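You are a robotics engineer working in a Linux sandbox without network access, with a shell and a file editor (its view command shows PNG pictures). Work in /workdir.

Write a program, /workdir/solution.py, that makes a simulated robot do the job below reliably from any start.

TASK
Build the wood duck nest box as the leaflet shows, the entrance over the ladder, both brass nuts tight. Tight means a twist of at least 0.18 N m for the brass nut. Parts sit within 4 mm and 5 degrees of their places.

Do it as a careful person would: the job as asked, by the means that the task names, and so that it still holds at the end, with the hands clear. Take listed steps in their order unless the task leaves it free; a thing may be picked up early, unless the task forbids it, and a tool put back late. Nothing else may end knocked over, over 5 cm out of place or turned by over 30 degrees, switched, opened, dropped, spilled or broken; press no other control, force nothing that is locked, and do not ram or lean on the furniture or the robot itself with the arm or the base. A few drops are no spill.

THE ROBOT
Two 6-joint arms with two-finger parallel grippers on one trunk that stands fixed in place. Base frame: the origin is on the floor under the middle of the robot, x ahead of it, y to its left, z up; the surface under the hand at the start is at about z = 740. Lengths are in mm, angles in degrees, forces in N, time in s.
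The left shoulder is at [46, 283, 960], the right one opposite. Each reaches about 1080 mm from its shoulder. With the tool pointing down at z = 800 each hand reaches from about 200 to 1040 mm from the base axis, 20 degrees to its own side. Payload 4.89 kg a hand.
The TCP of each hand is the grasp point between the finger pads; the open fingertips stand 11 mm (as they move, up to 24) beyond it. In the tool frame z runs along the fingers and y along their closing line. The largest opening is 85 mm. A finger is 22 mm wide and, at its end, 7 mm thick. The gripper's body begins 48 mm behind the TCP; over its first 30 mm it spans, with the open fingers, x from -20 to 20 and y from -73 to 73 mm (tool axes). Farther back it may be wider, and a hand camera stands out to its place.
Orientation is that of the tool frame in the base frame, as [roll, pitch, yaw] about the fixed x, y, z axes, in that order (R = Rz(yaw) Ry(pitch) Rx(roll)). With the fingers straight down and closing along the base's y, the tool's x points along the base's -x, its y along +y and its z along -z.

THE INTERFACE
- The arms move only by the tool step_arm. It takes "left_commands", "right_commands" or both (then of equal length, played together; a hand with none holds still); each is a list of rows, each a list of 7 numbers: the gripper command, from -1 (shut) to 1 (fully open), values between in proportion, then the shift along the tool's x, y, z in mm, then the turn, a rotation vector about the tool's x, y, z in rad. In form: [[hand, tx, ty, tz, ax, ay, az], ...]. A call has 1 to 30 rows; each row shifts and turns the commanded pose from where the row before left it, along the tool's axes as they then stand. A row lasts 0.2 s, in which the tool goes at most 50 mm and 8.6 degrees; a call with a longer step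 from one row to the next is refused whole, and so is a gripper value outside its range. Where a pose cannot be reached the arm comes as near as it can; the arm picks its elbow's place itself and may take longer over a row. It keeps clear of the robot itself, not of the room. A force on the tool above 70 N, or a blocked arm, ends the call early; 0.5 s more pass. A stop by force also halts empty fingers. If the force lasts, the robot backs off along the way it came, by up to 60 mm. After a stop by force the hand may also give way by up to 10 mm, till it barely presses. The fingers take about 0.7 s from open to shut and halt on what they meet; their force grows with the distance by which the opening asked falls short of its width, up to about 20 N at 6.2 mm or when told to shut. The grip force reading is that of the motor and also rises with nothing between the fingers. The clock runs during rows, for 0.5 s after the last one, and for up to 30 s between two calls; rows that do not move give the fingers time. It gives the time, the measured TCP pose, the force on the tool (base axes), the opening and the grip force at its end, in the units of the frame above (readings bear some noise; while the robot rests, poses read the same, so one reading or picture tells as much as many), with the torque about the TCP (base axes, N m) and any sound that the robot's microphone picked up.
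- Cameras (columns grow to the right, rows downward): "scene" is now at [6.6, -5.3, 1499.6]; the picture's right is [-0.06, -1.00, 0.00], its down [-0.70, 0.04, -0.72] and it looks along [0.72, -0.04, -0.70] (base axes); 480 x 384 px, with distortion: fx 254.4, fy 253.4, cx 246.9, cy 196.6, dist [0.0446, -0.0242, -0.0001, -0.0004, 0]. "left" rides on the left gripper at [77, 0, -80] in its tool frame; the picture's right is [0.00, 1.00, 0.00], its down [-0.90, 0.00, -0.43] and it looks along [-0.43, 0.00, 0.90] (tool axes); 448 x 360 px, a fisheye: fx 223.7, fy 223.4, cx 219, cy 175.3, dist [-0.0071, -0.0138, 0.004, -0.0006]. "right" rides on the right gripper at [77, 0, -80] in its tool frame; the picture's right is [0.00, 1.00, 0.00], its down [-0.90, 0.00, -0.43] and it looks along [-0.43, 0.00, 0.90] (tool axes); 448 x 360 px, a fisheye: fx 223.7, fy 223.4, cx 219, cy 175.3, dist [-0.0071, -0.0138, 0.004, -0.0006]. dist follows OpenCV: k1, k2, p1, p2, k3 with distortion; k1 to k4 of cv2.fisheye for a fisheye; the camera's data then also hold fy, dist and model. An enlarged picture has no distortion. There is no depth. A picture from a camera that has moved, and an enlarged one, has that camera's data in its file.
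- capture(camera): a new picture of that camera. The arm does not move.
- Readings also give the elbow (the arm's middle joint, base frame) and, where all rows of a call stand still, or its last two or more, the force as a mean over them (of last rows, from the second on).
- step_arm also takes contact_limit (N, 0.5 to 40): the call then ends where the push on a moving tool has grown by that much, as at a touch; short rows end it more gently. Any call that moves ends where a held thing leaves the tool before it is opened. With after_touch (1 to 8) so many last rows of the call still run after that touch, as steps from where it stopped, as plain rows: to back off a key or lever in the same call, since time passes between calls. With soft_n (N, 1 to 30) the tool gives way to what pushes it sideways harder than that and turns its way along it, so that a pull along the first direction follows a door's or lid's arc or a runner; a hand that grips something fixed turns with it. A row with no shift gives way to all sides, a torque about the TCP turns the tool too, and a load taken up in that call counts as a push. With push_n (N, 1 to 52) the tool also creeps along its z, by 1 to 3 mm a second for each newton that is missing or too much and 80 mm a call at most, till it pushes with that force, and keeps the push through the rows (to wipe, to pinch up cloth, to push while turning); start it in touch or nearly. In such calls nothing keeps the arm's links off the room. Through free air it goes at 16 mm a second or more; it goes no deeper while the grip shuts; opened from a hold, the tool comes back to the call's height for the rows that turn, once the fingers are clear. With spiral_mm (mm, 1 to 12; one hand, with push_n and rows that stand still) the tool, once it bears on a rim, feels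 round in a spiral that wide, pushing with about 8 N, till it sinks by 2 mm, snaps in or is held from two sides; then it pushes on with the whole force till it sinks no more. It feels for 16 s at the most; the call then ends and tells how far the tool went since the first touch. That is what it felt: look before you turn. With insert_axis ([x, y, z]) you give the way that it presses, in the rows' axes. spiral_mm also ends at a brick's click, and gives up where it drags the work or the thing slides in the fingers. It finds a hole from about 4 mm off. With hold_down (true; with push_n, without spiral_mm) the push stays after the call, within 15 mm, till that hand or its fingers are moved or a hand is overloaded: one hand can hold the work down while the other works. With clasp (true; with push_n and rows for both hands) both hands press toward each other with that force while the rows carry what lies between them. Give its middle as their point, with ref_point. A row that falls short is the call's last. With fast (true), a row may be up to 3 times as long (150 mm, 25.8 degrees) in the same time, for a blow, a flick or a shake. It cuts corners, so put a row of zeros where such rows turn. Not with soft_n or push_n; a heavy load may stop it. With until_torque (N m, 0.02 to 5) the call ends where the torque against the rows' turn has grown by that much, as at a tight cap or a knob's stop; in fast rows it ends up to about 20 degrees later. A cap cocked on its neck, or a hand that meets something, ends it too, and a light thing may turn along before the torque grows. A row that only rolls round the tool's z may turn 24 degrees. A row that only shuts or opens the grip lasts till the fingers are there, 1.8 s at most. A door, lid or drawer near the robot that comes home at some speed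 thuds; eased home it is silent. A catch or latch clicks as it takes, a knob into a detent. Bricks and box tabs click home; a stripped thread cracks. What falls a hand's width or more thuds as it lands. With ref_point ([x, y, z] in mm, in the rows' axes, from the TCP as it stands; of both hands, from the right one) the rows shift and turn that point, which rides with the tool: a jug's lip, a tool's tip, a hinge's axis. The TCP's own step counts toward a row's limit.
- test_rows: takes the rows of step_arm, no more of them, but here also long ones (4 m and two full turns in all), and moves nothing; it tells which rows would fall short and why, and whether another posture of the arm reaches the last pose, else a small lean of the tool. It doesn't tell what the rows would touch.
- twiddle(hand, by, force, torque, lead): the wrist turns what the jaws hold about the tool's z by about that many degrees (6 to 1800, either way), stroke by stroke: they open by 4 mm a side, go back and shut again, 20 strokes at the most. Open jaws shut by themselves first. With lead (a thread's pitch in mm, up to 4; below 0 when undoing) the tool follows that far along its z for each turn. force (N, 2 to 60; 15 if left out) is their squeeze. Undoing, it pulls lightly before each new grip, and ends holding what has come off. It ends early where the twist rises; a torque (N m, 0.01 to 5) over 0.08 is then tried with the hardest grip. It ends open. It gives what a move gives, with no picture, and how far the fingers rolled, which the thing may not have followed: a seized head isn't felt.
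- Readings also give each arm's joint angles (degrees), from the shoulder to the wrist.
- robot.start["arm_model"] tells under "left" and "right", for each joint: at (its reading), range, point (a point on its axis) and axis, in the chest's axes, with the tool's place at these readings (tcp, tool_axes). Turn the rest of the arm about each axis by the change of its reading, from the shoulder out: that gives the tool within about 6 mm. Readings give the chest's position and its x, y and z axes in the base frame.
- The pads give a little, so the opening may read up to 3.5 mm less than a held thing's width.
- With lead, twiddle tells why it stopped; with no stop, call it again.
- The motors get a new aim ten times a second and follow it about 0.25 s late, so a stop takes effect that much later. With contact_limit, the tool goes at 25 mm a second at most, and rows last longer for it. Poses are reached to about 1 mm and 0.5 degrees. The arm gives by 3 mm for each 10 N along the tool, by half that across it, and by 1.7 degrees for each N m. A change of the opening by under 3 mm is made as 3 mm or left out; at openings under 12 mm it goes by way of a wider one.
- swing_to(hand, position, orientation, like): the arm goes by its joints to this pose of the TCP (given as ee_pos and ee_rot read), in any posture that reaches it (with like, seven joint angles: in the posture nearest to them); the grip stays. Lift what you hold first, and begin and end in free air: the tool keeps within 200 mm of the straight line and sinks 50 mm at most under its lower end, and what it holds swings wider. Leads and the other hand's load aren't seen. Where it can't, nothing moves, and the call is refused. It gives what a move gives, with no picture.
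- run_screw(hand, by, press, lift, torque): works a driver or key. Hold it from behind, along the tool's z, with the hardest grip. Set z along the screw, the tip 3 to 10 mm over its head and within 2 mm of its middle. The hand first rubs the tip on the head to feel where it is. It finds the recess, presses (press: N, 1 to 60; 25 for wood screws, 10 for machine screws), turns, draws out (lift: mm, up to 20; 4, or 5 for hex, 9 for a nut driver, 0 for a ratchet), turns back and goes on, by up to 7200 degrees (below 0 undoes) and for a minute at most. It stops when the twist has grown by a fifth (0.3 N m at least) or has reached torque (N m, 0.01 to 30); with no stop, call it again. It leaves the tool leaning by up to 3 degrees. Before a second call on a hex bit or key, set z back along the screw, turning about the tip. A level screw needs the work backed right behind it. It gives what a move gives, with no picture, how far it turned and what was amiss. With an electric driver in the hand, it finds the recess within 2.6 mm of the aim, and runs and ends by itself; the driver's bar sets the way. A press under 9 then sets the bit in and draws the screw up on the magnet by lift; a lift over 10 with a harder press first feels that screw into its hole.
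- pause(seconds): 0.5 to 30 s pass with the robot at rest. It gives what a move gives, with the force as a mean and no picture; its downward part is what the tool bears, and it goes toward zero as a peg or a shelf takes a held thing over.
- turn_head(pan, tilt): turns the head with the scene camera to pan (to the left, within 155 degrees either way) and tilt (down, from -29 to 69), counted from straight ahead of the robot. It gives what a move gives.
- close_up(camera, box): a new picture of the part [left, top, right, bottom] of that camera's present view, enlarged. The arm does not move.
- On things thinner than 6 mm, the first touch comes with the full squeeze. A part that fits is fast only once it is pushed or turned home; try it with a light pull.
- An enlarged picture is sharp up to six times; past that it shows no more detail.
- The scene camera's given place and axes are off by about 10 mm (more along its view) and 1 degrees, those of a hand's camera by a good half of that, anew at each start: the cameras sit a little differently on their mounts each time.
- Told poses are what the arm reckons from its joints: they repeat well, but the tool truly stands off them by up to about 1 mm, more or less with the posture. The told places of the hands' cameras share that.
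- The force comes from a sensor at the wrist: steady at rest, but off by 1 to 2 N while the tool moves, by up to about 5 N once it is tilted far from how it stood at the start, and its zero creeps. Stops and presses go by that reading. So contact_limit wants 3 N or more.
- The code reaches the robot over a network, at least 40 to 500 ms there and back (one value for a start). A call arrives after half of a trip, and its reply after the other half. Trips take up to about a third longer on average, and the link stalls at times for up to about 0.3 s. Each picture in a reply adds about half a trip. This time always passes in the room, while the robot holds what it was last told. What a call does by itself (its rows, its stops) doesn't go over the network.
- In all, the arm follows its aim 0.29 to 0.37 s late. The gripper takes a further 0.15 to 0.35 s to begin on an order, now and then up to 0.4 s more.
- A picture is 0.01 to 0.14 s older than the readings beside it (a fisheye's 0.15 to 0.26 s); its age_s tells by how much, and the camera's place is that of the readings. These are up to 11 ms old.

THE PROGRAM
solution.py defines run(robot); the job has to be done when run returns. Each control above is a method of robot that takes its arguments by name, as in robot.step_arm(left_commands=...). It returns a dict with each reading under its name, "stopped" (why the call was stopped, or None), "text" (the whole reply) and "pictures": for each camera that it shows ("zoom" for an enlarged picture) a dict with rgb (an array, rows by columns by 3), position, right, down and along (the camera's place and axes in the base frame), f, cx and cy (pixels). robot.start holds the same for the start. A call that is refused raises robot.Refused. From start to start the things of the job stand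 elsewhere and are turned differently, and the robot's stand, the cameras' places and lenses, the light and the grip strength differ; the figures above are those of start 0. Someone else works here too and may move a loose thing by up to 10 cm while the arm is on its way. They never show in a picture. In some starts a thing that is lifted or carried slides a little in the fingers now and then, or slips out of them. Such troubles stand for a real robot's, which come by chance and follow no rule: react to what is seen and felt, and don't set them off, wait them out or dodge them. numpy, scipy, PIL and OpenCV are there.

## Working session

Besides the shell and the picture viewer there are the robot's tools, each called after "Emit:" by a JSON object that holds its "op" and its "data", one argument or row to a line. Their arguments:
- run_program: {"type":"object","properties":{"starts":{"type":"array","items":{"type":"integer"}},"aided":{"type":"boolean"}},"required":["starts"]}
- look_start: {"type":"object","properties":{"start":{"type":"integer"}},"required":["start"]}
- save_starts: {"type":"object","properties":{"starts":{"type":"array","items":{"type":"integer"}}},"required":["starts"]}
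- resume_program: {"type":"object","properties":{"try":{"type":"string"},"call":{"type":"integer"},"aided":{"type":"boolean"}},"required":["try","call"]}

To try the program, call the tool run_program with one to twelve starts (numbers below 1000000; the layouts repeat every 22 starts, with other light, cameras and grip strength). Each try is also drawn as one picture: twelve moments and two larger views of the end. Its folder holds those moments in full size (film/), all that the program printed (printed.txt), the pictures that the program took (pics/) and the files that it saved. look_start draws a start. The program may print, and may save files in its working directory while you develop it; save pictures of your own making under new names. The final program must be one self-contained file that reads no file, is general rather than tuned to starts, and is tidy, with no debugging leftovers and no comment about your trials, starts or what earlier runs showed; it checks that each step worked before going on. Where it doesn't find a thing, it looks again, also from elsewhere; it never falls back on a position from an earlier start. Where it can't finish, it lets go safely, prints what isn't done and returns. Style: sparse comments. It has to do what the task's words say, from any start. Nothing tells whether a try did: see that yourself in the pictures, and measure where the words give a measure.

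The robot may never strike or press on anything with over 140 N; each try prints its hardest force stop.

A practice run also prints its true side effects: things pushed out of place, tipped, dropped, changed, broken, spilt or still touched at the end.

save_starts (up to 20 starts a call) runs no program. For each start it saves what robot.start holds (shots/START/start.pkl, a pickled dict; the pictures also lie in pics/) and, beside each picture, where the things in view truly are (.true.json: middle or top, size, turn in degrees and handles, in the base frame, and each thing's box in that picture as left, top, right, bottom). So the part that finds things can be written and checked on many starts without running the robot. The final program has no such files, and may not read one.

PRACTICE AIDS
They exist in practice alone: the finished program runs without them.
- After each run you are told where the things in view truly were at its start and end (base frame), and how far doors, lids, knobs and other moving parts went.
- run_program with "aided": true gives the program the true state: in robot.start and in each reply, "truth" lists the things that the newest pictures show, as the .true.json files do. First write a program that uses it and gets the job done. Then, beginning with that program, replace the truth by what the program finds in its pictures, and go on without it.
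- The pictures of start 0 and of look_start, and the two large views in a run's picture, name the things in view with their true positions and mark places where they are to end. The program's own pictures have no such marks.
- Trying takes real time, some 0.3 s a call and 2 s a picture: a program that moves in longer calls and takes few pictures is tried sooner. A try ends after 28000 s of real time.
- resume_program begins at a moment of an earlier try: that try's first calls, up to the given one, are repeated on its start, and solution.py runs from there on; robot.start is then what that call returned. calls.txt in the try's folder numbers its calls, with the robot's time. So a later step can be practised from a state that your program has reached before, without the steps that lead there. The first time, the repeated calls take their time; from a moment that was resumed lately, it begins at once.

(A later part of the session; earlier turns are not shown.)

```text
 258    fit roof half [-0.4 0.4 0.0 0.0 -0.0 -0.2] 0.95/247
 261   took roof half left at [959.6 441.3 740.0] 84 grip [-6.6 0.0 41.2] [0.36 -0.00 -0.93] off [-0.2 -0.0 -0.2 -0.2 0.4 0.0] gap 20.0
 264    fit roof half [1.0 0.7 0.5 0.1 0.1 -0.1] 0.96/294 | floor [-1.1 -0.0 0.0 0.0 -0.0 -0.3] 0.79/131
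 266    step_arm left {'contact_limit': 6} [751.6 121.6 1185.0] F [-1.1 -0.1 0.8] gap 20.0 -> CONTACT | 
 266   seat True [0.2 -0.6 0.2 -0.0 -0.1 0.1] box [685.5 114.5 739.9] -0.6
 269    fit roof half [0.3 -0.3 0.2 -0.0 -0.1 0.1] 0.94/251 | floor [-0.1 -0.3 0.0 0.0 0.0 0.1] 0.72/212
 269 == 19 a roof half  t=574 real=40233
 272    fit roof half [-0.2 0.0 0.0 -0.0 0.0 0.2] 0.86/210
 275   took roof half right at [1073.7 -194.5 740.0] 156 grip [50.5 0.0 40.7] [-0.57 0.00 -0.82] off [-0.1 -0.0 0.4 0.1 0.0 0.1] gap 20.0
 278    fit roof half [-0.2 0.0 0.7 0.1 -0.1 -0.1] 0.94/268 | floor [0.0 0.8 -0.0 -0.0 0.0 -0.0] 0.88/117
 280    step_arm right {'contact_limit': 6} [615.6 65.5 1184.2] F [-0.1 0.2 -1.1] gap 20.0 -> CONTACT | 
 280   seat True [-0.5 -0.7 0.8 0.0 0.0 0.0] box [685.5 115.0 739.9] -0.5
 283    fit roof half [-0.1 -0.5 0.5 0.2 0.0 0.0] 0.95/250 | floor [-0.7 -0.3 -0.0 0.0 -0.0 0.1] 0.82/243
 283 == 20 the batten  t=610 real=40290
 285    fit batten [-0.6 0.1 0.0 -0.0 0.0 0.0] 1.00/148
 288   took batten right at [742.3 -418.1 740.0] 5 grip [7.6 0.0 26.7] [-0.47 0.00 -0.88] off [-0.3 0.0 0.1 -0.2 0.2 0.1] gap 44.0
 290    fit batten [-0.1 -0.1 0.5 0.0 -0.1 -0.0] 0.99/151 | floor [0.2 0.3 0.0 0.0 0.0 -0.2] 0.88/309
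 292    step_arm right {'contact_limit': 6} [683.9 107.0 1182.8] F [0.1 -0.3 -0.5] gap 44.0 -> CONTACT | 
 292   seat True [0.1 -0.2 0.9 0.1 -0.0 0.0] box [684.9 115.1 739.9] -0.7
 295    fit batten [0.0 -0.1 0.4 -0.0 0.1 0.0] 0.99/129 | floor [-0.1 -0.2 0.0 -0.0 0.0 0.1] 0.90/329
 295 == 21 the right nut  t=635 real=40330
 298    fit nut [-0.0 1.3 0.0 0.0 -0.0 0.0] 0.93/141
 301   took nut left at [633.3 710.8 740.0] 60 grip [0.0 0.0 25.9] [0.00 0.00 -1.00] off [0.2 -0.0 -0.0 -0.0 -0.1 0.0] gap 28.1
 303    fit nut [0.7 -0.2 0.7 0.2 -0.0 0.0] 0.76/54 | floor [0.6 -0.1 0.0 -0.0 0.0 -0.2] 0.90/338
 305    step_arm left {'contact_limit': 6} [682.2 17.9 1199.7] F [0.0 -0.2 -0.1] gap 27.8 -> CONTACT | 
 305   seat True [-0.3 0.5 1.6 0.1 -0.0 0.1] box [685.4 114.7 739.9] -0.7
 307 == 22 the left nut  t=664 real=40373
 307 FAILED the nut can't be brought to its place

start 27: the program ran to its end; ended at 257 s after 114 calls; force stops 0; side effects: none; picture: runs/017_start27/film.png
truly, at the start (base frame, mm): nest box floor middle [935.0, 71.0, 777.0], turned -7.0 degrees; wall board middle [740.0, 297.0, 804.0], turned 0.0 degrees; wall board middle [740.0, -197.0, 804.0], turned 0.0 degrees; wall board middle [740.0, 341.0, 804.0], turned 0.0 degrees; wall board middle [740.0, -241.0, 804.0], turned 0.0 degrees; wall board middle [740.0, 385.0, 804.0], turned 0.0 degrees; wall board middle [740.0, -285.0, 804.0], turned 0.0 degrees; wall board middle [740.0, 429.0, 804.0], turned 0.0 degrees; wall board middle [740.0, -329.0, 804.0], turned 0.0 degrees; entrance board middle [740.0, 253.0, 804.0], turned 0.0 degrees; wall board middle [740.0, -153.0, 804.0], turned 0.0 degrees; wall board middle [740.0, 473.0, 804.0], turned 0.0 degrees; wall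 board middle [740.0, -373.0, 804.0], turned 0.0 degrees; top board middle [740.0, 517.0, 795.0], turned 0.0 degrees; top board middle [740.0, -417.0, 795.0], turned 0.0 degrees; duckling ladder middle [657.0, 63.0, 749.0], turned 19.0 degrees
truly, at the end (base frame, mm): nest box floor middle [679.0, 29.0, 777.0], turned -180.0 degrees; wall board middle [679.0, 127.0, 814.0], turned 0.0 degrees; wall board middle [739.0, -151.0, 782.0], turned -1.0 degrees; wall board middle [740.0, 341.0, 804.0], turned 0.0 degrees; wall board middle [740.0, -241.0, 804.0], turned 0.0 degrees; wall board middle [740.0, 385.0, 804.0], turned 0.0 degrees; wall board middle [740.0, -285.0, 804.0], turned 0.0 degrees; wall board middle [740.0, 429.0, 804.0], turned 0.0 degrees; wall board middle [740.0, -329.0, 804.0], turned 0.0 degrees; entrance board middle [740.0, 253.0, 804.0], turned 0.0 degrees; wall board middle [679.0, -69.0, 814.0], turned 0.0 degrees; wall board middle [740.0, 473.0, 804.0], turned 0.0 degrees; wall board middle [740.0, -373.0, 804.0], turned 0.0 degrees; top board middle [740.0, 517.0, 795.0], turned 0.0 degrees; top board middle [740.0, -417.0, 795.0], turned 0.0 degrees; duckling ladder middle [679.0, 104.0, 859.0], turned 0.0 degrees
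  t=172 real=39609
  77    fit wall board [1.0 0.2 0.0 0.0 0.0 -0.0] 0.93/174
  80   took wall board left at [739.4 298.3 749.0] 0 grip [-72.6 0.0 107.8] [0.36 0.00 -0.93] off [0.2 0.0 -0.1 -0.1 0.1 0.2] gap 15.2
  82    fit wall board [0.5 0.4 -1.6 0.0 0.2 -0.3] 0.87/115 | floor [0.2 -0.4 -0.0 0.0 -0.0 -0.0] 0.69/509
  84    step_arm left {'contact_limit': 6} [606.3 127.1 867.0] F [-0.2 0.7 0.7] gap 14.8 -> CONTACT | 
  84   seat True [0.9 0.8 -1.2 0.4 -0.1 0.1] box [678.3 29.5 740.3] -0.3
  87    fit wall board [-0.4 0.4 -0.2 0.2 -0.1 -0.1] 0.96/120 | floor [-0.4 -0.7 -0.0 0.0 0.0 -0.1] 0.70/522
  87 == 5 back wall 1  t=193 real=39643
  90    fit wall board [-0.3 -0.0 0.0 0.0 -0.0 -0.0] 0.89/169
  93   took wall board right at [739.5 -153.7 749.0] -0 grip [-11.0 0.0 105.5] [0.00 0.00 -1.00] off [0.9 0.0 0.7 -0.1 0.5 -0.0] gap 14.8
  95    fit wall board [-0.1 -0.3 -0.1 0.3 -0.1 0.0] 0.79/182 | floor [0.6 0.4 0.0 0.0 -0.0 -0.2] 0.80/323
  97    step_arm right {'contact_limit': 6} [666.4 -67.1 888.5] F [0.1 -1.0 -2.2] gap 14.8 -> CONTACT | 
  98    step_arm right {'push_n': 8, 'spiral_mm': 4} [666.2 -67.6 863.4] F [0.0 -0.9 5.5] gap 15.2 -> None | clock: 233.1 left_ee_pos: [481.3, 620.2, 1130.1] left_ee_rot: [-179.9, -0.3, 179.8] left_wrist_force: [-0.6, 0.2, 0.2] left_mean force: [-0.52, 0.04, -0.15] left_wrist_torque: [-0.02, -0.07, -0.03] left_finger_gap: 30.4 left_grasp_force: 0.2 left_joint angles:
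  98   seat True [0.6 -1.2 -1.1 -0.3 -0.3 0.1] box [678.4 29.2 740.3] -0.6
 101    fit wall board [0.6 -0.6 -0.1 0.7 0.0 0.4] 0.94/194 | floor [0.5 0.2 0.0 0.0 -0.0 0.2] 0.71/400
 101 == 6 a side wall 1  t=237 real=39726
 103    fit wall board [0.1 0.1 0.0 0.0 0.0 -0.0] 0.92/169
 106   took wall board right at [739.9 -197.6 749.0] -0 grip [-11.0 0.0 105.5] [0.00 0.00 -1.00] off [-0.1 -0.0 -0.0 0.2 -0.1 0.3] gap 15.2
 107    step_arm right {} [728.8 -197.6 966.7] F [0.1 -0.1 -0.8] gap 0.0 -> stopped in row 6 (right hand): the held thing left the tool; the commanded pose is now the measured one | 
 107 TROUBLE the wall board slipped out of the right hand from [739.8 -197.7 749.0] -0 stop at [739.7 -197.5 861.2] -0 None
 114   truth [('wall board', [739.0, -151.0, 782.0], -1.0, 82), ('wall board', [740.0, -241.0, 804.0], 0.0, 0), ('wall board', [740.0, -285.0, 804.0], 0.0, 0), ('wall board', [740.0, -329.0, 804.0], 0.0, 0), ('wall board', [679.0, -69.0, 814.0], 0.0, 0)]
 114    fit wall board [0.3 -0.4 -0.1 -0.8 -0.1 -0.5] 0.24/350
 114 FAILED not in the slot

start 29: the program ran to its end; ended at 430 s after 179 calls; force stops 0; side effects: nest board21 is still touched; nest board30 is still touched; picture: runs/017_start29/film.png
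truly, at the start (base frame, mm): nest box floor middle [884.0, -12.0, 777.0], turned 77.0 degrees; wall board middle [740.0, 247.0, 804.0], turned 0.0 degrees; wall board middle [740.0, -247.0, 804.0], turned 0.0 degrees; wall board middle [740.0, 291.0, 804.0], turned 0.0 degrees; wall board middle [740.0, -291.0, 804.0], turned 0.0 degrees; wall board middle [740.0, 335.0, 804.0], turned 0.0 degrees; wall board middle [740.0, -335.0, 804.0], turned 0.0 degrees; wall board middle [740.0, 379.0, 804.0], turned 0.0 degrees; wall board middle [740.0, -379.0, 804.0], turned 0.0 degrees; entrance board middle [740.0, 203.0, 804.0], turned 0.0 degrees; wall board middle [740.0, -203.0, 804.0], turned 0.0 degrees; wall board middle [740.0, 423.0, 804.0], turned 0.0 degrees; wall board middle [740.0, -423.0, 804.0], turned 0.0 degrees; top board middle [740.0, 467.0, 795.0], turned 0.0 degrees; top board middle [740.0, -467.0, 795.0], turned 0.0 degrees; duckling ladder middle [646.0, -15.0, 749.0], turned 13.0 degrees
truly, at the end (base frame, mm): nest box floor middle [686.0, 0.0, 777.0], turned 179.0 degrees; wall board middle [687.0, 97.0, 814.0], turned -1.0 degrees; wall board middle [588.0, 1.0, 869.0], turned 89.0 degrees; wall board middle [783.0, -2.0, 869.0], turned 89.0 degrees; wall board middle [685.0, -98.0, 924.0], turned -1.0 degrees; wall board middle [689.0, 97.0, 926.0], turned -1.0 degrees; wall board middle [784.0, -3.0, 979.0], turned 88.0 degrees; wall board middle [769.0, -3.0, 1007.0], turned -92.0 degrees; wall board middle [740.0, -379.0, 804.0], turned 0.0 degrees; entrance board middle [740.0, 203.0, 804.0], turned 0.0 degrees; wall board middle [685.0, -98.0, 814.0], turned -1.0 degrees; wall board middle [740.0, 423.0, 804.0], turned 0.0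 degrees; wall board middle [740.0, -423.0, 804.0], turned 0.0 degrees; top board middle [740.0, 467.0, 795.0], turned 0.0 degrees; top board middle [740.0, -467.0, 795.0], turned 0.0 degrees; duckling ladder middle [687.0, 75.0, 859.0], turned -180.0 degrees
mit': 6} [776.2 -13.6 1031.0] F [-0.3 0.2 1.0] gap 14.8 -> CONTACT | 
 155   seat True [0.4 -0.3 1.0 -0.1 -0.3 0.0] box [678.8 1.0 739.8] -0.8
 158    fit wall board [0.0 -0.2 0.0 -0.0 0.0 0.2] 0.89/159 | floor [0.2 -0.2 0.0 -0.0 -0.0 0.1] 0.77/663
 158 == 11 a side wall 2  t=357 real=39909
 161    fit wall board [0.1 0.1 0.0 -0.0 0.0 -0.0] 0.94/177
 164   took wall board left at [740.1 379.5 749.0] -0 grip [-13.3 0.0 106.6] [0.12 0.00 -0.99] off [-0.1 0.0 -0.1 -0.0 -0.2 -0.0] gap 14.8
 166    fit wall board [-0.3 -0.3 -0.3 -0.1 0.2 0.0] 0.93/168 | floor [0.5 1.4 -0.0 -0.0 -0.0 0.1] 0.78/688
 168    step_arm left {'contact_limit': 6} [775.5 12.7 1062.6] F [-5.4 0.3 -3.1] gap 15.2 -> CONTACT | 
 169    step_arm left {'push_n': 8, 'spiral_mm': 4} [766.6 10.3 1059.2] F [-5.7 0.3 5.4] gap 15.2 -> None | clock: 390.4 left_ee_pos: [766.6, 10.3, 1059.2] left_ee_rot: [179.2, 7.3, 88.2] left_wrist_force: [-0.9, -4.0, 7.2] left_mean force: [-5.67, 0.32, 5.41] left_wrist_torque: [-0.06, 0.09, 0.06] left_finger_gap: 15.2 left_grasp_force: 38.0 left_joint angles: [18.
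 169   seat False [3.3 -9.5 28.4 0.7 -0.1 -1.1] box [679.5 2.2 739.8] -0.6
 171    fit wall board [0.6 -0.1 -0.6 0.1 -0.6 0.1] 0.99/165 | floor [0.7 -1.8 -0.0 0.0 -0.0 0.1] 0.63/725
 173    step_arm left {'contact_limit': 6} [776.8 9.8 1060.5] F [-4.5 0.6 -1.9] gap 15.2 -> CONTACT | 
 174    step_arm left {'push_n': 8, 'spiral_mm': 4} [773.1 12.5 1059.2] F [-5.2 1.0 5.9] gap 15.2 -> None | clock: 414.2 left_ee_pos: [773.1, 12.5, 1059.2] left_ee_rot: [-179.4, 6.7, 87.9] left_wrist_force: [-6.5, 5.2, 7.0] left_mean force: [-5.23, 0.97, 5.88] left_wrist_torque: [-0.03, 0.33, 0.62] left_finger_gap: 15.2 left_grasp_force: 37.8 left_joint angles: [18.
 174   seat False [-1.1 -6.5 27.6 -0.6 -0.1 -1.6] box [680.2 0.4 739.8] -0.5
 176    fit wall board [0.7 -0.0 -0.8 0.0 -0.4 0.0] 0.93/165 | floor [1.6 1.0 -0.0 0.0 0.0 0.4] 0.46/716
 178    step_arm left {'contact_limit': 6} [778.8 12.2 1060.1] F [-5.0 0.7 -0.6] gap 15.2 -> CONTACT | 
 179    step_arm left {'push_n': 8, 'spiral_mm': 4} [769.1 9.1 1058.8] F [-5.6 0.5 5.6] gap 15.2 -> None | clock: 429.9 left_ee_pos: [769.1, 9.1, 1058.8] left_ee_rot: [179.5, 6.2, 87.8] left_wrist_force: [-1.8, -4.3, 6.1] left_mean force: [-5.57, 0.54, 5.6] left_wrist_torque: [0.05, 0.04, 0.15] left_finger_gap: 15.2 left_grasp_force: 38.0 left_joint angles: [18.9, 
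 179   seat False [3.7 -10.1 26.3 0.5 -0.0 -1.9] box [681.8 1.4 739.8] -0.1
 179 FAILED the wall board does not go home

start 31: the program ran to its end; ended at 696 s after 333 calls; force stops 0; side effects: none; picture: runs/017_start31/film.png
truly, at the start (base frame, mm): nest box floor middle [875.0, 23.0, 777.0], turned -77.0 degrees; wall board middle [740.0, 297.0, 804.0], turned 0.0 degrees; wall board middle [740.0, -197.0, 804.0], turned 0.0 degrees; wall board middle [740.0, 341.0, 804.0], turned 0.0 degrees; wall board middle [740.0, -241.0, 804.0], turned 0.0 degrees; wall board middle [740.0, 385.0, 804.0], turned 0.0 degrees; wall board middle [740.0, -285.0, 804.0], turned 0.0 degrees; wall board middle [740.0, 429.0, 804.0], turned 0.0 degrees; wall board middle [740.0, -329.0, 804.0], turned 0.0 degrees; entrance board middle [740.0, 253.0, 804.0], turned 0.0 degrees; wall board middle [740.0, -153.0, 804.0], turned 0.0 degrees; wall board middle [740.0, 473.0, 804.0], turned 0.0 degrees; wall board middle [740.0, -373.0, 804.0], turned 0.0 degrees; top board middle [740.0, 517.0, 795.0], turned 0.0 degrees; top board middle [740.0, -417.0, 795.0], turned 0.0 degrees; duckling ladder middle [656.0, 44.0, 749.0], turned 10.0 degrees
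truly, at the end (base frame, mm): nest box floor middle [684.0, 31.0, 777.0], turned 180.0 degrees; wall board middle [685.0, 128.0, 814.0], turned 0.0 degrees; wall board middle [587.0, 30.0, 869.0], turned 90.0 degrees; wall board middle [782.0, 29.0, 869.0], turned 90.0 degrees; wall board middle [685.0, -68.0, 924.0], turned 0.0 degrees; wall board middle [686.0, 127.0, 924.0], turned 0.0 degrees; wall board middle [589.0, 30.0, 979.0], turned 90.0 degrees; wall board middle [784.0, 29.0, 979.0], turned -90.0 degrees; wall board middle [686.0, -67.0, 1034.0], turned 0.0 degrees; entrance board middle [687.0, 128.0, 1034.0], turned 0.0 degrees; wall board middle [684.0, -67.0, 814.0], turned 0.0 degrees; wall board middle [785.0, 30.0, 1089.0], turned -90.0 degrees; wall board middle [590.0, 31.0, 1089.0], turned 90.0 degrees; top board middle [688.0, 129.0, 1135.0], turned 0.0 degrees; top board middle [687.0, -67.0, 1135.0], turned -1.0 degrees; duckling ladder middle [684.0, 106.0, 859.0], turned -1.0 degrees

 292    fit roof half [1.0 0.5 0.2 0.0 -0.0 -0.0] 0.93/251 | floor [-2.5 -1.1 -0.0 0.0 -0.0 0.6] 0.74/98
 294    step_arm right {'contact_limit': 6} [619.5 7.9 1185.3] F [0.3 0.3 -1.2] gap 20.0 -> CONTACT | 
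 294   seat True [-0.1 0.7 -1.1 -0.3 -0.1 0.4] box [684.7 30.0 740.6] 0.1
 297    fit roof half [-0.5 -0.3 -0.3 -0.5 0.2 -0.1] 0.93/220 | floor [-0.2 -0.1 -0.0 0.0 0.0 -0.0] 0.88/228
 297 == 20 the batten  t=616 real=40381
 299    fit batten [-0.3 0.7 0.0 0.0 0.0 -0.0] 1.00/133
 302   took batten right at [752.1 -498.8 740.0] -2 grip [-4.2 0.0 26.6] [-0.36 0.00 -0.93] off [-0.0 0.0 -0.3 0.2 0.0 0.3] gap 44.0
 304    fit batten [0.1 -0.5 0.2 0.0 0.2 -0.1] 0.96/143 | floor [0.9 -0.3 -0.0 0.0 -0.0 0.3] 0.76/288
 306    step_arm right {'contact_limit': 6} [688.2 33.7 1182.6] F [0.3 0.1 -1.0] gap 44.0 -> CONTACT | 
 306   seat True [0.1 -0.5 -0.7 0.3 0.1 -0.2] box [685.4 29.5 740.6] 0.4
 309    fit batten [0.1 0.0 0.2 0.0 0.0 -0.5] 0.98/127 | floor [-0.0 0.0 -0.0 0.0 -0.0 0.0] 0.77/308
 309 == 21 the right nut  t=641 real=40422
 311    fit nut [0.4 1.2 0.0 0.0 -0.0 0.0] 0.96/141
 314   took nut right at [938.9 -557.6 740.0] -0 grip [0.0 0.0 25.9] [0.00 0.00 -1.00] off [0.7 -0.0 -0.2 -0.0 0.0 -0.1] gap 27.8
 316    fit nut [0.0 -0.0 1.0 0.1 -0.7 -0.0] 0.80/50 | floor [0.4 0.5 -0.0 0.0 -0.0 -0.4] 0.90/343
 318    step_arm right {'contact_limit': 6} [687.7 -67.9 1199.6] F [0.3 0.8 -0.1] gap 27.4 -> CONTACT | 
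 318   seat True [-0.6 -0.4 0.8 0.1 -0.3 0.0] box [685.8 30.1 740.6] -0.0
 320 == 22 the left nut  t=664 real=40464
 323    fit nut [-0.1 -0.7 0.0 0.0 -0.0 -0.0] 0.93/141
 326   took nut left at [634.6 607.7 740.0] -120 grip [0.0 0.0 25.9] [0.00 0.00 -1.00] off [0.2 -0.0 0.1 0.2 0.1 -0.2] gap 27.8
 328    fit nut [0.8 -0.9 -0.3 -0.3 0.2 0.0] 0.70/53 | floor [1.0 -1.1 0.0 0.0 -0.0 -0.2] 0.79/429
 330    step_arm left {'contact_limit': 6} [689.2 127.1 1206.5] F [-1.2 -0.2 0.8] gap 27.8 -> CONTACT | 
 331    step_arm left {'push_n': 8, 'spiral_mm': 4} [688.6 130.5 1199.4] F [-0.3 -0.7 6.4] gap 27.4 -> stopped in row 4 (left hand): it sank and bears again, or is held from two sides; the commanded pose is now the measured one | clock: 693.5 left_ee_pos: [688.6, 130.5, 1199.4] left_ee_rot: [-179.9, 0.1, -105.4] left_wrist_force: [-0.2, -1.0, 0.3] left_mean force: [-0.29, -0.65, 6.36] left_wrist_torque: [0.1, -0.1, 0.03] left_finger_gap: 27.4 left_grasp_force: 43.7 left_joint angles: [
 331   seat True [-0.6 3.4 -0.4 -0.1 -0.1 -0.4] box [686.8 29.0 740.6] -0.2

start 32: the program ran to its end; ended at 703 s after 336 calls; force stops 0; side effects: none; picture: runs/017_start32/film.png
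truly, at the start (base frame, mm): nest box floor middle [801.0, -33.0, 777.0], turned -90.0 degrees; wall board middle [740.0, 247.0, 804.0], turned 0.0 degrees; wall board middle [740.0, -247.0, 804.0], turned 0.0 degrees; wall board middle [740.0, 291.0, 804.0], turned 0.0 degrees; wall board middle [740.0, -291.0, 804.0], turned 0.0 degrees; wall board middle [740.0, 335.0, 804.0], turned 0.0 degrees; wall board middle [740.0, -335.0, 804.0], turned 0.0 degrees; wall board middle [740.0, 379.0, 804.0], turned 0.0 degrees; wall board middle [740.0, -379.0, 804.0], turned 0.0 degrees; entrance board middle [740.0, 203.0, 804.0], turned 0.0 degrees; wall board middle [740.0, -203.0, 804.0], turned 0.0 degrees; wall board middle [740.0, 423.0, 804.0], turned 0.0 degrees; wall board middle [740.0, -423.0, 804.0], turned 0.0 degrees; top board middle [740.0, 467.0, 795.0], turned 0.0 degrees; top board middle [740.0, -467.0, 795.0], turned 0.0 degrees; duckling ladder middle [623.0, -10.0, 749.0], turned 5.0 degrees
truly, at the end (base frame, mm): nest box floor middle [682.0, -2.0, 777.0], turned -180.0 degrees; wall board middle [682.0, 96.0, 814.0], turned 0.0 degrees; wall board middle [780.0, -2.0, 869.0], turned 91.0 degrees; wall board middle [585.0, -3.0, 869.0], turned 91.0 degrees; wall board middle [684.0, -100.0, 924.0], turned 0.0 degrees; wall board middle [682.0, 95.0, 924.0], turned 0.0 degrees; wall board middle [781.0, -2.0, 979.0], turned 90.0 degrees; wall board middle [586.0, -4.0, 979.0], turned -90.0 degrees; wall board middle [684.0, -101.0, 1034.0], turned 0.0 degrees; entrance board middle [684.0, 95.0, 1034.0], turned 0.0 degrees; wall board middle [683.0, -100.0, 814.0], turned 0.0 degrees; wall board middle [587.0, -3.0, 1089.0], turned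 -90.0 degrees; wall board middle [782.0, -2.0, 1089.0], turned 90.0 degrees; top board middle [685.0, 95.0, 1135.0], turned 0.0 degrees; top board middle [684.0, -100.0, 1135.0], turned 0.0 degrees; duckling ladder middle [683.0, 73.0, 859.0], turned 0.0 degrees
   took batten right at [969.4 -534.2 740.0] -3 grip [-13.9 0.0 26.1] [0.24 0.00 -0.97] off [0.5 -0.0 0.0 0.3 -0.3 -0.0] gap 44.2
 306    fit batten [-0.4 -1.3 0.6 0.0 -0.2 -0.0] 1.00/156 | floor [1.7 -0.6 -0.0 0.0 0.0 -0.4] 0.65/269
 308    step_arm right {'contact_limit': 6} [685.0 -17.4 1182.0] F [0.9 0.0 1.9] gap 44.2 -> CONTACT | 
 308   seat True [-0.1 -0.2 0.3 0.0 -0.4 0.4] box [685.1 -4.8 740.3] 0.4
 311    fit batten [-0.3 -0.2 0.4 0.0 -0.2 0.2] 0.99/178 | floor [0.5 0.4 -0.0 0.0 0.0 -0.3] 0.79/312
 311 == 21 the right nut  t=642 real=40333
 313    fit nut [-0.5 0.1 0.0 -0.0 -0.0 0.0] 0.94/141
 316   took nut right at [634.3 -585.2 740.0] 120 grip [0.0 0.0 25.9] [0.00 0.00 -1.00] off [0.4 -0.0 0.2 0.1 0.3 -0.0] gap 28.2
 318    fit nut [-0.0 -0.2 -0.2 0.6 -0.0 0.0] 0.66/53 | floor [-0.9 0.2 -0.0 -0.0 -0.0 0.2] 0.83/437
 320    step_arm right {'contact_limit': 6} [685.7 -99.3 1206.5] F [-0.6 0.5 1.2] gap 28.2 -> CONTACT | 
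 321    step_arm right {'push_n': 8, 'spiral_mm': 4} [684.6 -99.4 1199.1] F [-0.0 0.3 6.8] gap 28.2 -> stopped in row 4 (right hand): it sank and bears again, or is held from two sides; the commanded pose is now the measured one | clock: 667.5 left_ee_pos: [479.9, 619.9, 1132.3] left_ee_rot: [179.8, -0.2, 179.9] left_wrist_force: [0.4, -0.2, 0.3] left_mean force: [0.45, -0.25, 0.57] left_wrist_torque: [0.01, 0.03, 0.02] left_finger_gap: 38.4 left_grasp_force: 0.0 left_joint angles: [-42
 321   seat True [-1.3 0.0 -0.4 0.4 -0.0 -0.1] box [684.7 -4.2 740.3] 0.3
 323 == 22 the left nut  t=670 real=40389
 326    fit nut [1.5 -0.7 0.0 -0.0 -0.0 0.0] 0.95/140
 329   took nut left at [928.9 527.9 740.0] -180 grip [0.0 0.0 25.9] [0.00 0.00 -1.00] off [0.6 -0.0 -0.5 -0.1 -0.0 0.0] gap 26.2
 331    fit nut [-0.1 0.2 -0.6 0.3 -0.0 -0.0] 0.69/54 | floor [-1.8 0.4 0.0 0.0 -0.0 0.1] 0.73/380
 333    step_arm left {'contact_limit': 6} [683.0 95.5 1207.6] F [0.0 -0.2 1.4] gap 26.2 -> CONTACT | 
 334    step_arm left {'push_n': 8, 'spiral_mm': 4} [685.1 95.4 1200.5] F [0.2 -0.6 6.4] gap 26.2 -> stopped in row 4 (left hand): it sank and bears again, or is held from two sides; the commanded pose is now the measured one | clock: 699.8 left_ee_pos: [685.1, 95.4, 1200.5] left_ee_rot: [179.9, 0.3, 105.7] left_wrist_force: [-0.3, -0.6, 0.7] left_mean force: [0.22, -0.55, 6.44] left_wrist_torque: [0.08, 0.0, 0.03] left_finger_gap: 26.2 left_grasp_force: 26.7 left_joint angles: [16.4
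 334   seat True [2.2 -0.3 0.6 0.2 -0.2 0.3] box [683.0 -3.8 740.3] 0.4

start 34: the program ran to its end; ended at 802 s after 326 calls; force stops 0; side effects: none; picture: runs/017_start34/film.png
truly, at the start (base frame, mm): nest box floor middle [875.0, 106.0, 777.0], turned -107.0 degrees; wall board middle [740.0, 347.0, 804.0], turned 0.0 degrees; wall board middle [740.0, -147.0, 804.0], turned 0.0 degrees; wall board middle [740.0, 391.0, 804.0], turned 0.0 degrees; wall board middle [740.0, -191.0, 804.0], turned 0.0 degrees; wall board middle [740.0, 435.0, 804.0], turned 0.0 degrees; wall board middle [740.0, -235.0, 804.0], turned 0.0 degrees; wall board middle [740.0, 479.0, 804.0], turned 0.0 degrees; wall board middle [740.0, -279.0, 804.0], turned 0.0 degrees; entrance board middle [740.0, 303.0, 804.0], turned 0.0 degrees; wall board middle [740.0, -103.0, 804.0], turned 0.0 degrees; wall board middle [740.0, 523.0, 804.0], turned 0.0 degrees; wall board middle [740.0, -323.0, 804.0], turned 0.0 degrees; top board middle [740.0, 567.0, 795.0], turned 0.0 degrees; top board middle [740.0, -367.0, 795.0], turned 0.0 degrees; duckling ladder middle [636.0, 100.0, 749.0], turned 0.0 degrees
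truly, at the end (base frame, mm): nest box floor middle [681.0, 65.0, 777.0], turned 180.0 degrees; wall board middle [682.0, 162.0, 814.0], turned 0.0 degrees; wall board middle [584.0, 66.0, 869.0], turned 90.0 degrees; wall board middle [779.0, 65.0, 869.0], turned 90.0 degrees; wall board middle [682.0, -32.0, 924.0], turned 0.0 degrees; wall board middle [682.0, 163.0, 924.0], turned -1.0 degrees; wall board middle [585.0, 66.0, 979.0], turned 89.0 degrees; wall board middle [780.0, 64.0, 979.0], turned -91.0 degrees; wall board middle [682.0, -32.0, 1034.0], turned -1.0 degrees; entrance board middle [684.0, 163.0, 1034.0], turned -1.0 degrees; wall board middle [681.0, -33.0, 814.0], turned 0.0 degrees; wall board middle [780.0, 64.0, 1089.0], turned -91.0 degrees; wall board middle [585.0, 66.0, 1089.0], turned 89.0 degrees; top board middle [683.0, 162.0, 1135.0], turned -1.0 degrees; top board middle [682.0, -33.0, 1135.0], turned -1.0 degrees; duckling ladder middle [681.0, 140.0, 859.0], turned 0.0 degrees
0 -0.0 0.0 0.3] 0.82/202
 288 == 20 the batten  t=691 real=40456
 290    fit batten [0.0 -0.2 0.0 -0.0 -0.0 -0.1] 1.00/174
 293   took batten right at [901.0 -454.4 740.0] 172 grip [15.8 -0.0 26.6] [-0.36 0.00 -0.93] off [-0.4 0.0 -0.6 0.2 0.3 0.3] gap 43.9
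 295    fit batten [0.6 0.6 0.8 -0.0 0.2 -0.1] 0.99/150 | floor [0.4 0.2 0.0 -0.0 0.0 -0.2] 0.70/290
 297    step_arm right {'contact_limit': 6} [681.4 48.2 1183.2] F [0.8 0.4 -0.9] gap 43.9 -> CONTACT | 
 297   seat True [0.1 0.2 0.8 0.1 0.2 -0.0] box [682.8 63.3 740.0] -0.9
 300    fit batten [-0.5 -0.1 0.5 -0.0 -0.0 0.1] 0.99/154 | floor [-0.3 -0.4 -0.0 0.0 0.0 -0.1] 0.75/274
 300 == 21 the right nut  t=718 real=40501
 303    fit nut [0.6 0.7 0.0 0.0 -0.0 0.0] 0.90/140
 306   took nut right at [630.5 -487.2 740.0] -180 grip [0.0 0.0 25.9] [0.00 0.00 -1.00] off [-0.1 -0.0 0.1 0.5 -0.1 0.4] gap 26.8
 308    fit nut [0.5 -0.9 0.1 0.9 -0.2 0.0] 0.71/56 | floor [0.6 0.2 -0.0 -0.0 0.0 0.1] 0.78/452
 310    step_arm right {'contact_limit': 6} [680.0 -33.1 1206.7] F [-1.2 0.2 0.9] gap 26.8 -> CONTACT | 
 311    step_arm right {'push_n': 8, 'spiral_mm': 4} [682.4 -33.9 1199.5] F [0.0 0.4 6.6] gap 26.8 -> stopped in row 4 (right hand): it sank and bears again, or is held from two sides; the commanded pose is now the measured one | clock: 749.7 left_ee_pos: [480.0, 619.2, 1130.6] left_ee_rot: [-179.8, -0.1, -179.9] left_wrist_force: [-0.3, 0.7, -0.7] left_mean force: [0.04, 0.65, -0.74] left_wrist_torque: [-0.11, -0.03, 0.02] left_finger_gap: 38.5 left_grasp_force: 0.1 left_joint angles:
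 311   seat True [1.9 -0.7 0.8 0.2 0.0 0.0] box [683.1 63.0 740.0] -0.9
 313 == 22 the left nut  t=753 real=40581
 316    fit nut [-0.3 -1.5 0.0 -0.0 0.0 -0.0] 0.96/140
 319   took nut left at [887.3 652.8 740.0] 180 grip [0.0 0.0 25.9] [0.00 0.00 -1.00] off [-0.2 0.0 0.2 0.0 0.1 -0.3] gap 28.1
 321    fit nut [-0.6 0.4 1.0 -0.5 -0.1 0.0] 0.86/56 | floor [-1.0 1.7 0.0 0.0 0.0 0.3] 0.91/427
 323    step_arm left {'contact_limit': 6} [682.5 161.6 1206.0] F [0.1 1.4 -1.6] gap 28.1 -> CONTACT | 
 324    step_arm left {'push_n': 8, 'spiral_mm': 4} [682.8 161.1 1198.8] F [-0.6 0.9 6.5] gap 27.6 -> None | clock: 797.7 left_ee_pos: [682.8, 161.1, 1198.8] left_ee_rot: [-179.5, -0.6, 45.4] left_wrist_force: [-2.7, 2.3, 6.1] left_mean force: [-0.55, 0.87, 6.5] left_wrist_torque: [-0.05, 0.0, 0.0] left_finger_gap: 27.6 left_grasp_force: 41.2 left_joint angles: [11.4
 324   seat True [-0.1 -0.3 1.1 0.2 -0.0 0.7] box [682.1 64.7 740.0] -0.6

start 35: the program ran to its end; ended at 761 s after 316 calls; force stops 0; side effects: none; picture: runs/017_start35/film.png
truly, at the start (base frame, mm): nest box floor middle [891.0, 46.0, 777.0], turned -108.0 degrees; wall board middle [740.0, 297.0, 804.0], turned 0.0 degrees; wall board middle [740.0, -197.0, 804.0], turned 0.0 degrees; wall board middle [740.0, 341.0, 804.0], turned 0.0 degrees; wall board middle [740.0, -241.0, 804.0], turned 0.0 degrees; wall board middle [740.0, 385.0, 804.0], turned 0.0 degrees; wall board middle [740.0, -285.0, 804.0], turned 0.0 degrees; wall board middle [740.0, 429.0, 804.0], turned 0.0 degrees; wall board middle [740.0, -329.0, 804.0], turned 0.0 degrees; entrance board middle [740.0, 253.0, 804.0], turned 0.0 degrees; wall board middle [740.0, -153.0, 804.0], turned 0.0 degrees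; wall board middle [740.0, 473.0, 804.0], turned 0.0 degrees; wall board middle [740.0, -373.0, 804.0], turned 0.0 degrees; top board middle [740.0, 517.0, 795.0], turned 0.0 degrees; top board middle [740.0, -417.0, 795.0], turned 0.0 degrees; duckling ladder middle [668.0, 40.0, 749.0], turned -14.0 degrees
truly, at the end (base frame, mm): nest box floor middle [681.0, 30.0, 777.0], turned 180.0 degrees; wall board middle [681.0, 128.0, 814.0], turned 0.0 degrees; wall board middle [584.0, 31.0, 869.0], turned 90.0 degrees; wall board middle [779.0, 29.0, 869.0], turned 90.0 degrees; wall board middle [681.0, -68.0, 924.0], turned -1.0 degrees; wall board middle [683.0, 127.0, 924.0], turned -1.0 degrees; wall board middle [584.0, 30.0, 979.0], turned 89.0 degrees; wall board middle [779.0, 28.0, 979.0], turned -91.0 degrees; wall board middle [682.0, -69.0, 1034.0], turned -1.0 degrees; entrance board middle [684.0, 126.0, 1034.0], turned -1.0 degrees; wall board middle [680.0, -67.0, 814.0], turned 0.0 degrees; wall board middle [780.0, 27.0, 1089.0], turned -91.0 degrees; wall board middle [585.0, 29.0, 1089.0], turned 89.0 degrees; top board middle [683.0, 125.0, 1135.0], turned -1.0 degrees; top board middle [681.0, -70.0, 1135.0], turned 0.0 degrees; duckling ladder middle [680.0, 106.0, 859.0], turned 0.0 degrees
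0.0 0.0 0.0] 0.65/402
 279 == 20 the batten  t=649 real=40332
 281    fit batten [-0.3 -0.1 -0.0 0.0 0.0 -0.0] 0.99/160
 284   took batten right at [832.2 -493.8 740.0] 167 grip [-13.9 0.0 26.1] [0.24 -0.00 -0.97] off [0.3 -0.0 -0.2 0.3 0.1 -0.3] gap 43.9
 286    fit batten [0.3 -0.5 0.0 0.0 -0.1 0.0] 0.94/157 | floor [0.5 -2.9 0.0 0.0 0.0 -0.3] 0.71/334
 288    step_arm right {'contact_limit': 6} [681.4 16.5 1207.0] F [0.1 0.9 1.0] gap 43.9 -> CONTACT | 
 289    step_arm right {'push_n': 8, 'spiral_mm': 4} [682.5 17.1 1181.9] F [-0.7 0.5 6.7] gap 43.9 -> None | clock: 691.2 left_ee_pos: [480.5, 619.4, 1127.0] left_ee_rot: [-179.7, 0.4, -180.0] left_wrist_force: [-0.2, 0.0, 0.4] left_mean force: [-0.08, 0.11, 0.21] left_wrist_torque: [-0.02, -0.03, -0.03] left_finger_gap: 38.5 left_grasp_force: 0.0 left_joint angles: 
 289   seat True [0.1 -0.4 -0.1 0.0 -0.1 0.2] box [685.9 28.6 739.5] -1.0
 292    fit batten [1.4 -0.2 0.3 0.0 -0.1 0.4] 1.00/154 | floor [-0.9 0.1 0.0 0.0 -0.0 0.2] 0.60/349
 292 == 21 the right nut  t=695 real=40469
 294    fit nut [-0.4 1.1 0.0 0.0 0.0 -0.0] 0.93/141
 297   took nut right at [624.3 -550.8 740.0] 180 grip [0.0 0.0 25.9] [0.00 0.00 -1.00] off [-0.8 0.0 0.3 -0.1 0.2 -0.2] gap 28.1
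 299    fit nut [0.0 -0.1 0.3 0.2 0.2 0.0] 0.78/50 | floor [0.1 -1.0 -0.0 0.0 0.0 0.5] 0.68/419
 301    step_arm right {'contact_limit': 6} [680.8 -66.7 1199.0] F [0.4 0.3 1.7] gap 28.1 -> CONTACT | 
 301   seat True [-0.3 -0.2 0.7 0.2 0.1 -0.2] box [685.0 27.7 739.5] -0.3
 303 == 22 the left nut  t=723 real=40517
 306    fit nut [0.9 -0.8 0.0 -0.0 -0.0 0.0] 0.95/141
 309   took nut left at [630.0 610.9 740.0] -180 grip [0.0 0.0 25.9] [0.00 0.00 -1.00] off [0.4 0.0 -0.3 -0.1 -0.0 0.2] gap 27.3
 311    fit nut [0.0 0.2 -0.4 0.3 -0.0 -0.0] 0.71/51 | floor [-0.7 0.3 -0.0 -0.0 0.0 -0.6] 0.56/520
 313    step_arm left {'contact_limit': 6} [683.1 128.6 1207.0] F [-0.2 -0.2 2.3] gap 27.3 -> CONTACT | 
 314    step_arm left {'push_n': 8, 'spiral_mm': 4} [682.8 124.3 1199.3] F [-0.9 0.5 7.2] gap 26.8 -> stopped in row 4 (left hand): it sank and bears again, or is held from two sides; the commanded pose is now the measured one | clock: 757.5 left_ee_pos: [682.8, 124.3, 1199.3] left_ee_rot: [179.6, 0.7, 103.9] left_wrist_force: [-0.3, 0.5, 1.4] left_mean force: [-0.94, 0.47, 7.2] left_wrist_torque: [-0.09, -0.06, -0.05] left_finger_gap: 26.8 left_grasp_force: 29.8 left_joint angles: [1
 314   seat True [0.2 -3.9 0.7 -0.0 -0.1 -0.0] box [684.4 28.0 739.5] -0.9

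start 36: the program ran to its end; ended at 769 s after 345 calls; force stops 0; side effects: nest ridge is still touched; picture: runs/017_start36/film.png
truly, at the start (base frame, mm): nest box floor middle [991.0, -16.0, 777.0], turned 169.0 degrees; wall board middle [740.0, 247.0, 804.0], turned 0.0 degrees; wall board middle [740.0, -247.0, 804.0], turned 0.0 degrees; wall board middle [740.0, 291.0, 804.0], turned 0.0 degrees; wall board middle [740.0, -291.0, 804.0], turned 0.0 degrees; wall board middle [740.0, 335.0, 804.0], turned 0.0 degrees; wall board middle [740.0, -335.0, 804.0], turned 0.0 degrees; wall board middle [740.0, 379.0, 804.0], turned 0.0 degrees; wall board middle [740.0, -379.0, 804.0], turned 0.0 degrees; entrance board middle [740.0, 203.0, 804.0], turned 0.0 degrees; wall board middle [740.0, -203.0, 804.0], turned 0.0 degrees; wall board middle [740.0, 423.0, 804.0], turned 0.0 degrees; wall board middle [740.0, -423.0, 804.0], turned 0.0 degrees; top board middle [740.0, 467.0, 795.0], turned 0.0 degrees; top board middle [740.0, -467.0, 795.0], turned 0.0 degrees; duckling ladder middle [700.0, 24.0, 749.0], turned -10.0 degrees
truly, at the end (base frame, mm): nest box floor middle [680.0, -1.0, 777.0], turned 180.0 degrees; wall board middle [680.0, 97.0, 814.0], turned 0.0 degrees; wall board middle [778.0, -1.0, 869.0], turned 90.0 degrees; wall board middle [582.0, -1.0, 869.0], turned 90.0 degrees; wall board middle [680.0, -99.0, 924.0], turned 0.0 degrees; wall board middle [680.0, 96.0, 924.0], turned 0.0 degrees; wall board middle [778.0, -1.0, 979.0], turned 90.0 degrees; wall board middle [583.0, -2.0, 979.0], turned -90.0 degrees; wall board middle [681.0, -98.0, 1034.0], turned 0.0 degrees; entrance board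 middle [680.0, 97.0, 1034.0], turned 0.0 degrees; wall board middle [679.0, -99.0, 814.0], turned 0.0 degrees; wall board middle [584.0, -1.0, 1089.0], turned 90.0 degrees; wall board middle [779.0, 0.0, 1089.0], turned 90.0 degrees; top board middle [681.0, 97.0, 1135.0], turned 0.0 degrees; top board middle [682.0, -98.0, 1135.0], turned 0.0 degrees; duckling ladder middle [680.0, 75.0, 859.0], turned 0.0 degrees
ft {'contact_limit': 6} [613.9 0.1 1183.2] F [-0.4 0.7 -1.6] gap 20.0 -> CONTACT | 
 321   seat True [0.1 -0.5 -0.2 0.0 -0.1 0.2] box [681.3 -3.1 740.6] 0.5
 324    fit roof half [0.9 -0.3 -0.3 -0.1 -0.2 0.2] 0.95/279 | floor [-0.2 -0.0 -0.0 0.0 -0.0 0.1] 0.77/223
 324 == 20 the batten  t=684 real=40377
 327    fit batten [0.5 0.3 -0.0 -0.0 0.0 0.0] 0.92/165
 330   took batten right at [760.8 -554.4 740.0] 172 grip [13.9 -0.0 26.1] [-0.24 0.00 -0.97] off [-0.1 0.0 0.3 -0.2 0.2 -0.1] gap 43.9
 332    fit batten [-0.4 0.2 0.8 -0.0 0.1 -0.0] 0.91/156 | floor [1.2 -0.8 -0.0 0.0 0.0 -0.5] 0.72/278
 334    step_arm right {'contact_limit': 6} [681.9 -16.3 1206.6] F [0.2 -0.9 -0.5] gap 43.9 -> CONTACT | 
 335    step_arm right {'push_n': 8, 'spiral_mm': 4} [681.4 -16.3 1206.4] F [0.3 -0.9 5.9] gap 43.9 -> None | clock: 725.0 left_ee_pos: [482.3, 620.6, 1129.3] left_ee_rot: [-179.7, 0.2, 179.9] left_wrist_force: [0.5, 0.5, -0.7] left_mean force: [0.39, 0.5, -0.66] left_wrist_torque: [-0.05, 0.07, 0.02] left_finger_gap: 38.4 left_grasp_force: 0.0 left_joint angles: [-42
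 335   seat False [-0.2 -0.6 24.7 0.1 0.2 0.0] box [682.2 -4.0 740.6] 0.1
 337    fit batten [-0.5 -0.1 -0.0 0.0 0.1 -0.0] 0.90/156 | floor [0.2 -0.4 -0.0 0.0 0.0 0.6] 0.74/273
 339    step_arm right {'contact_limit': 6} [682.2 -17.1 1206.7] F [0.2 -0.9 -0.6] gap 43.9 -> CONTACT | 
 340    step_arm right {'push_n': 8, 'spiral_mm': 4} [681.0 -16.0 1206.4] F [0.3 -0.9 6.0] gap 43.9 -> None | clock: 747.1 left_ee_pos: [482.2, 620.6, 1129.4] left_ee_rot: [-179.7, 0.2, 179.9] left_wrist_force: [0.3, 0.7, -0.8] left_mean force: [0.22, 0.54, -0.66] left_wrist_torque: [-0.08, 0.04, 0.02] left_finger_gap: 38.4 left_grasp_force: 0.0 left_joint angles: [-4
 340   seat False [-1.3 -1.2 24.6 0.2 0.2 -0.6] box [682.4 -4.4 740.6] 0.7
 342    fit batten [0.2 0.1 -0.1 -0.0 0.0 -0.0] 0.90/158 | floor [0.6 0.9 -0.0 0.0 0.0 -0.0] 0.62/268
 344    step_arm right {'contact_limit': 6} [682.9 -16.3 1206.5] F [0.2 -1.3 -0.1] gap 43.9 -> CONTACT | 
 345    step_arm right {'push_n': 8, 'spiral_mm': 4} [682.4 -15.1 1206.5] F [0.5 -0.9 5.9] gap 43.9 -> None | clock: 769.1 left_ee_pos: [482.2, 620.5, 1129.4] left_ee_rot: [-179.7, 0.2, 180.0] left_wrist_force: [-0.1, 0.6, -0.3] left_mean force: [-0.18, 0.57, -0.65] left_wrist_torque: [-0.07, -0.01, 0.02] left_finger_gap: 38.4 left_grasp_force: 0.1 left_joint angles: 
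 345   seat False [-1.1 -0.3 24.6 0.1 0.2 -0.7] box [682.9 -3.4 740.6] 0.7
 345 FAILED the batten does not go home

start 37: the program ran to its end; ended at 333 s after 162 calls; force stops 0; side effects: none; picture: runs/017_start37/film.png
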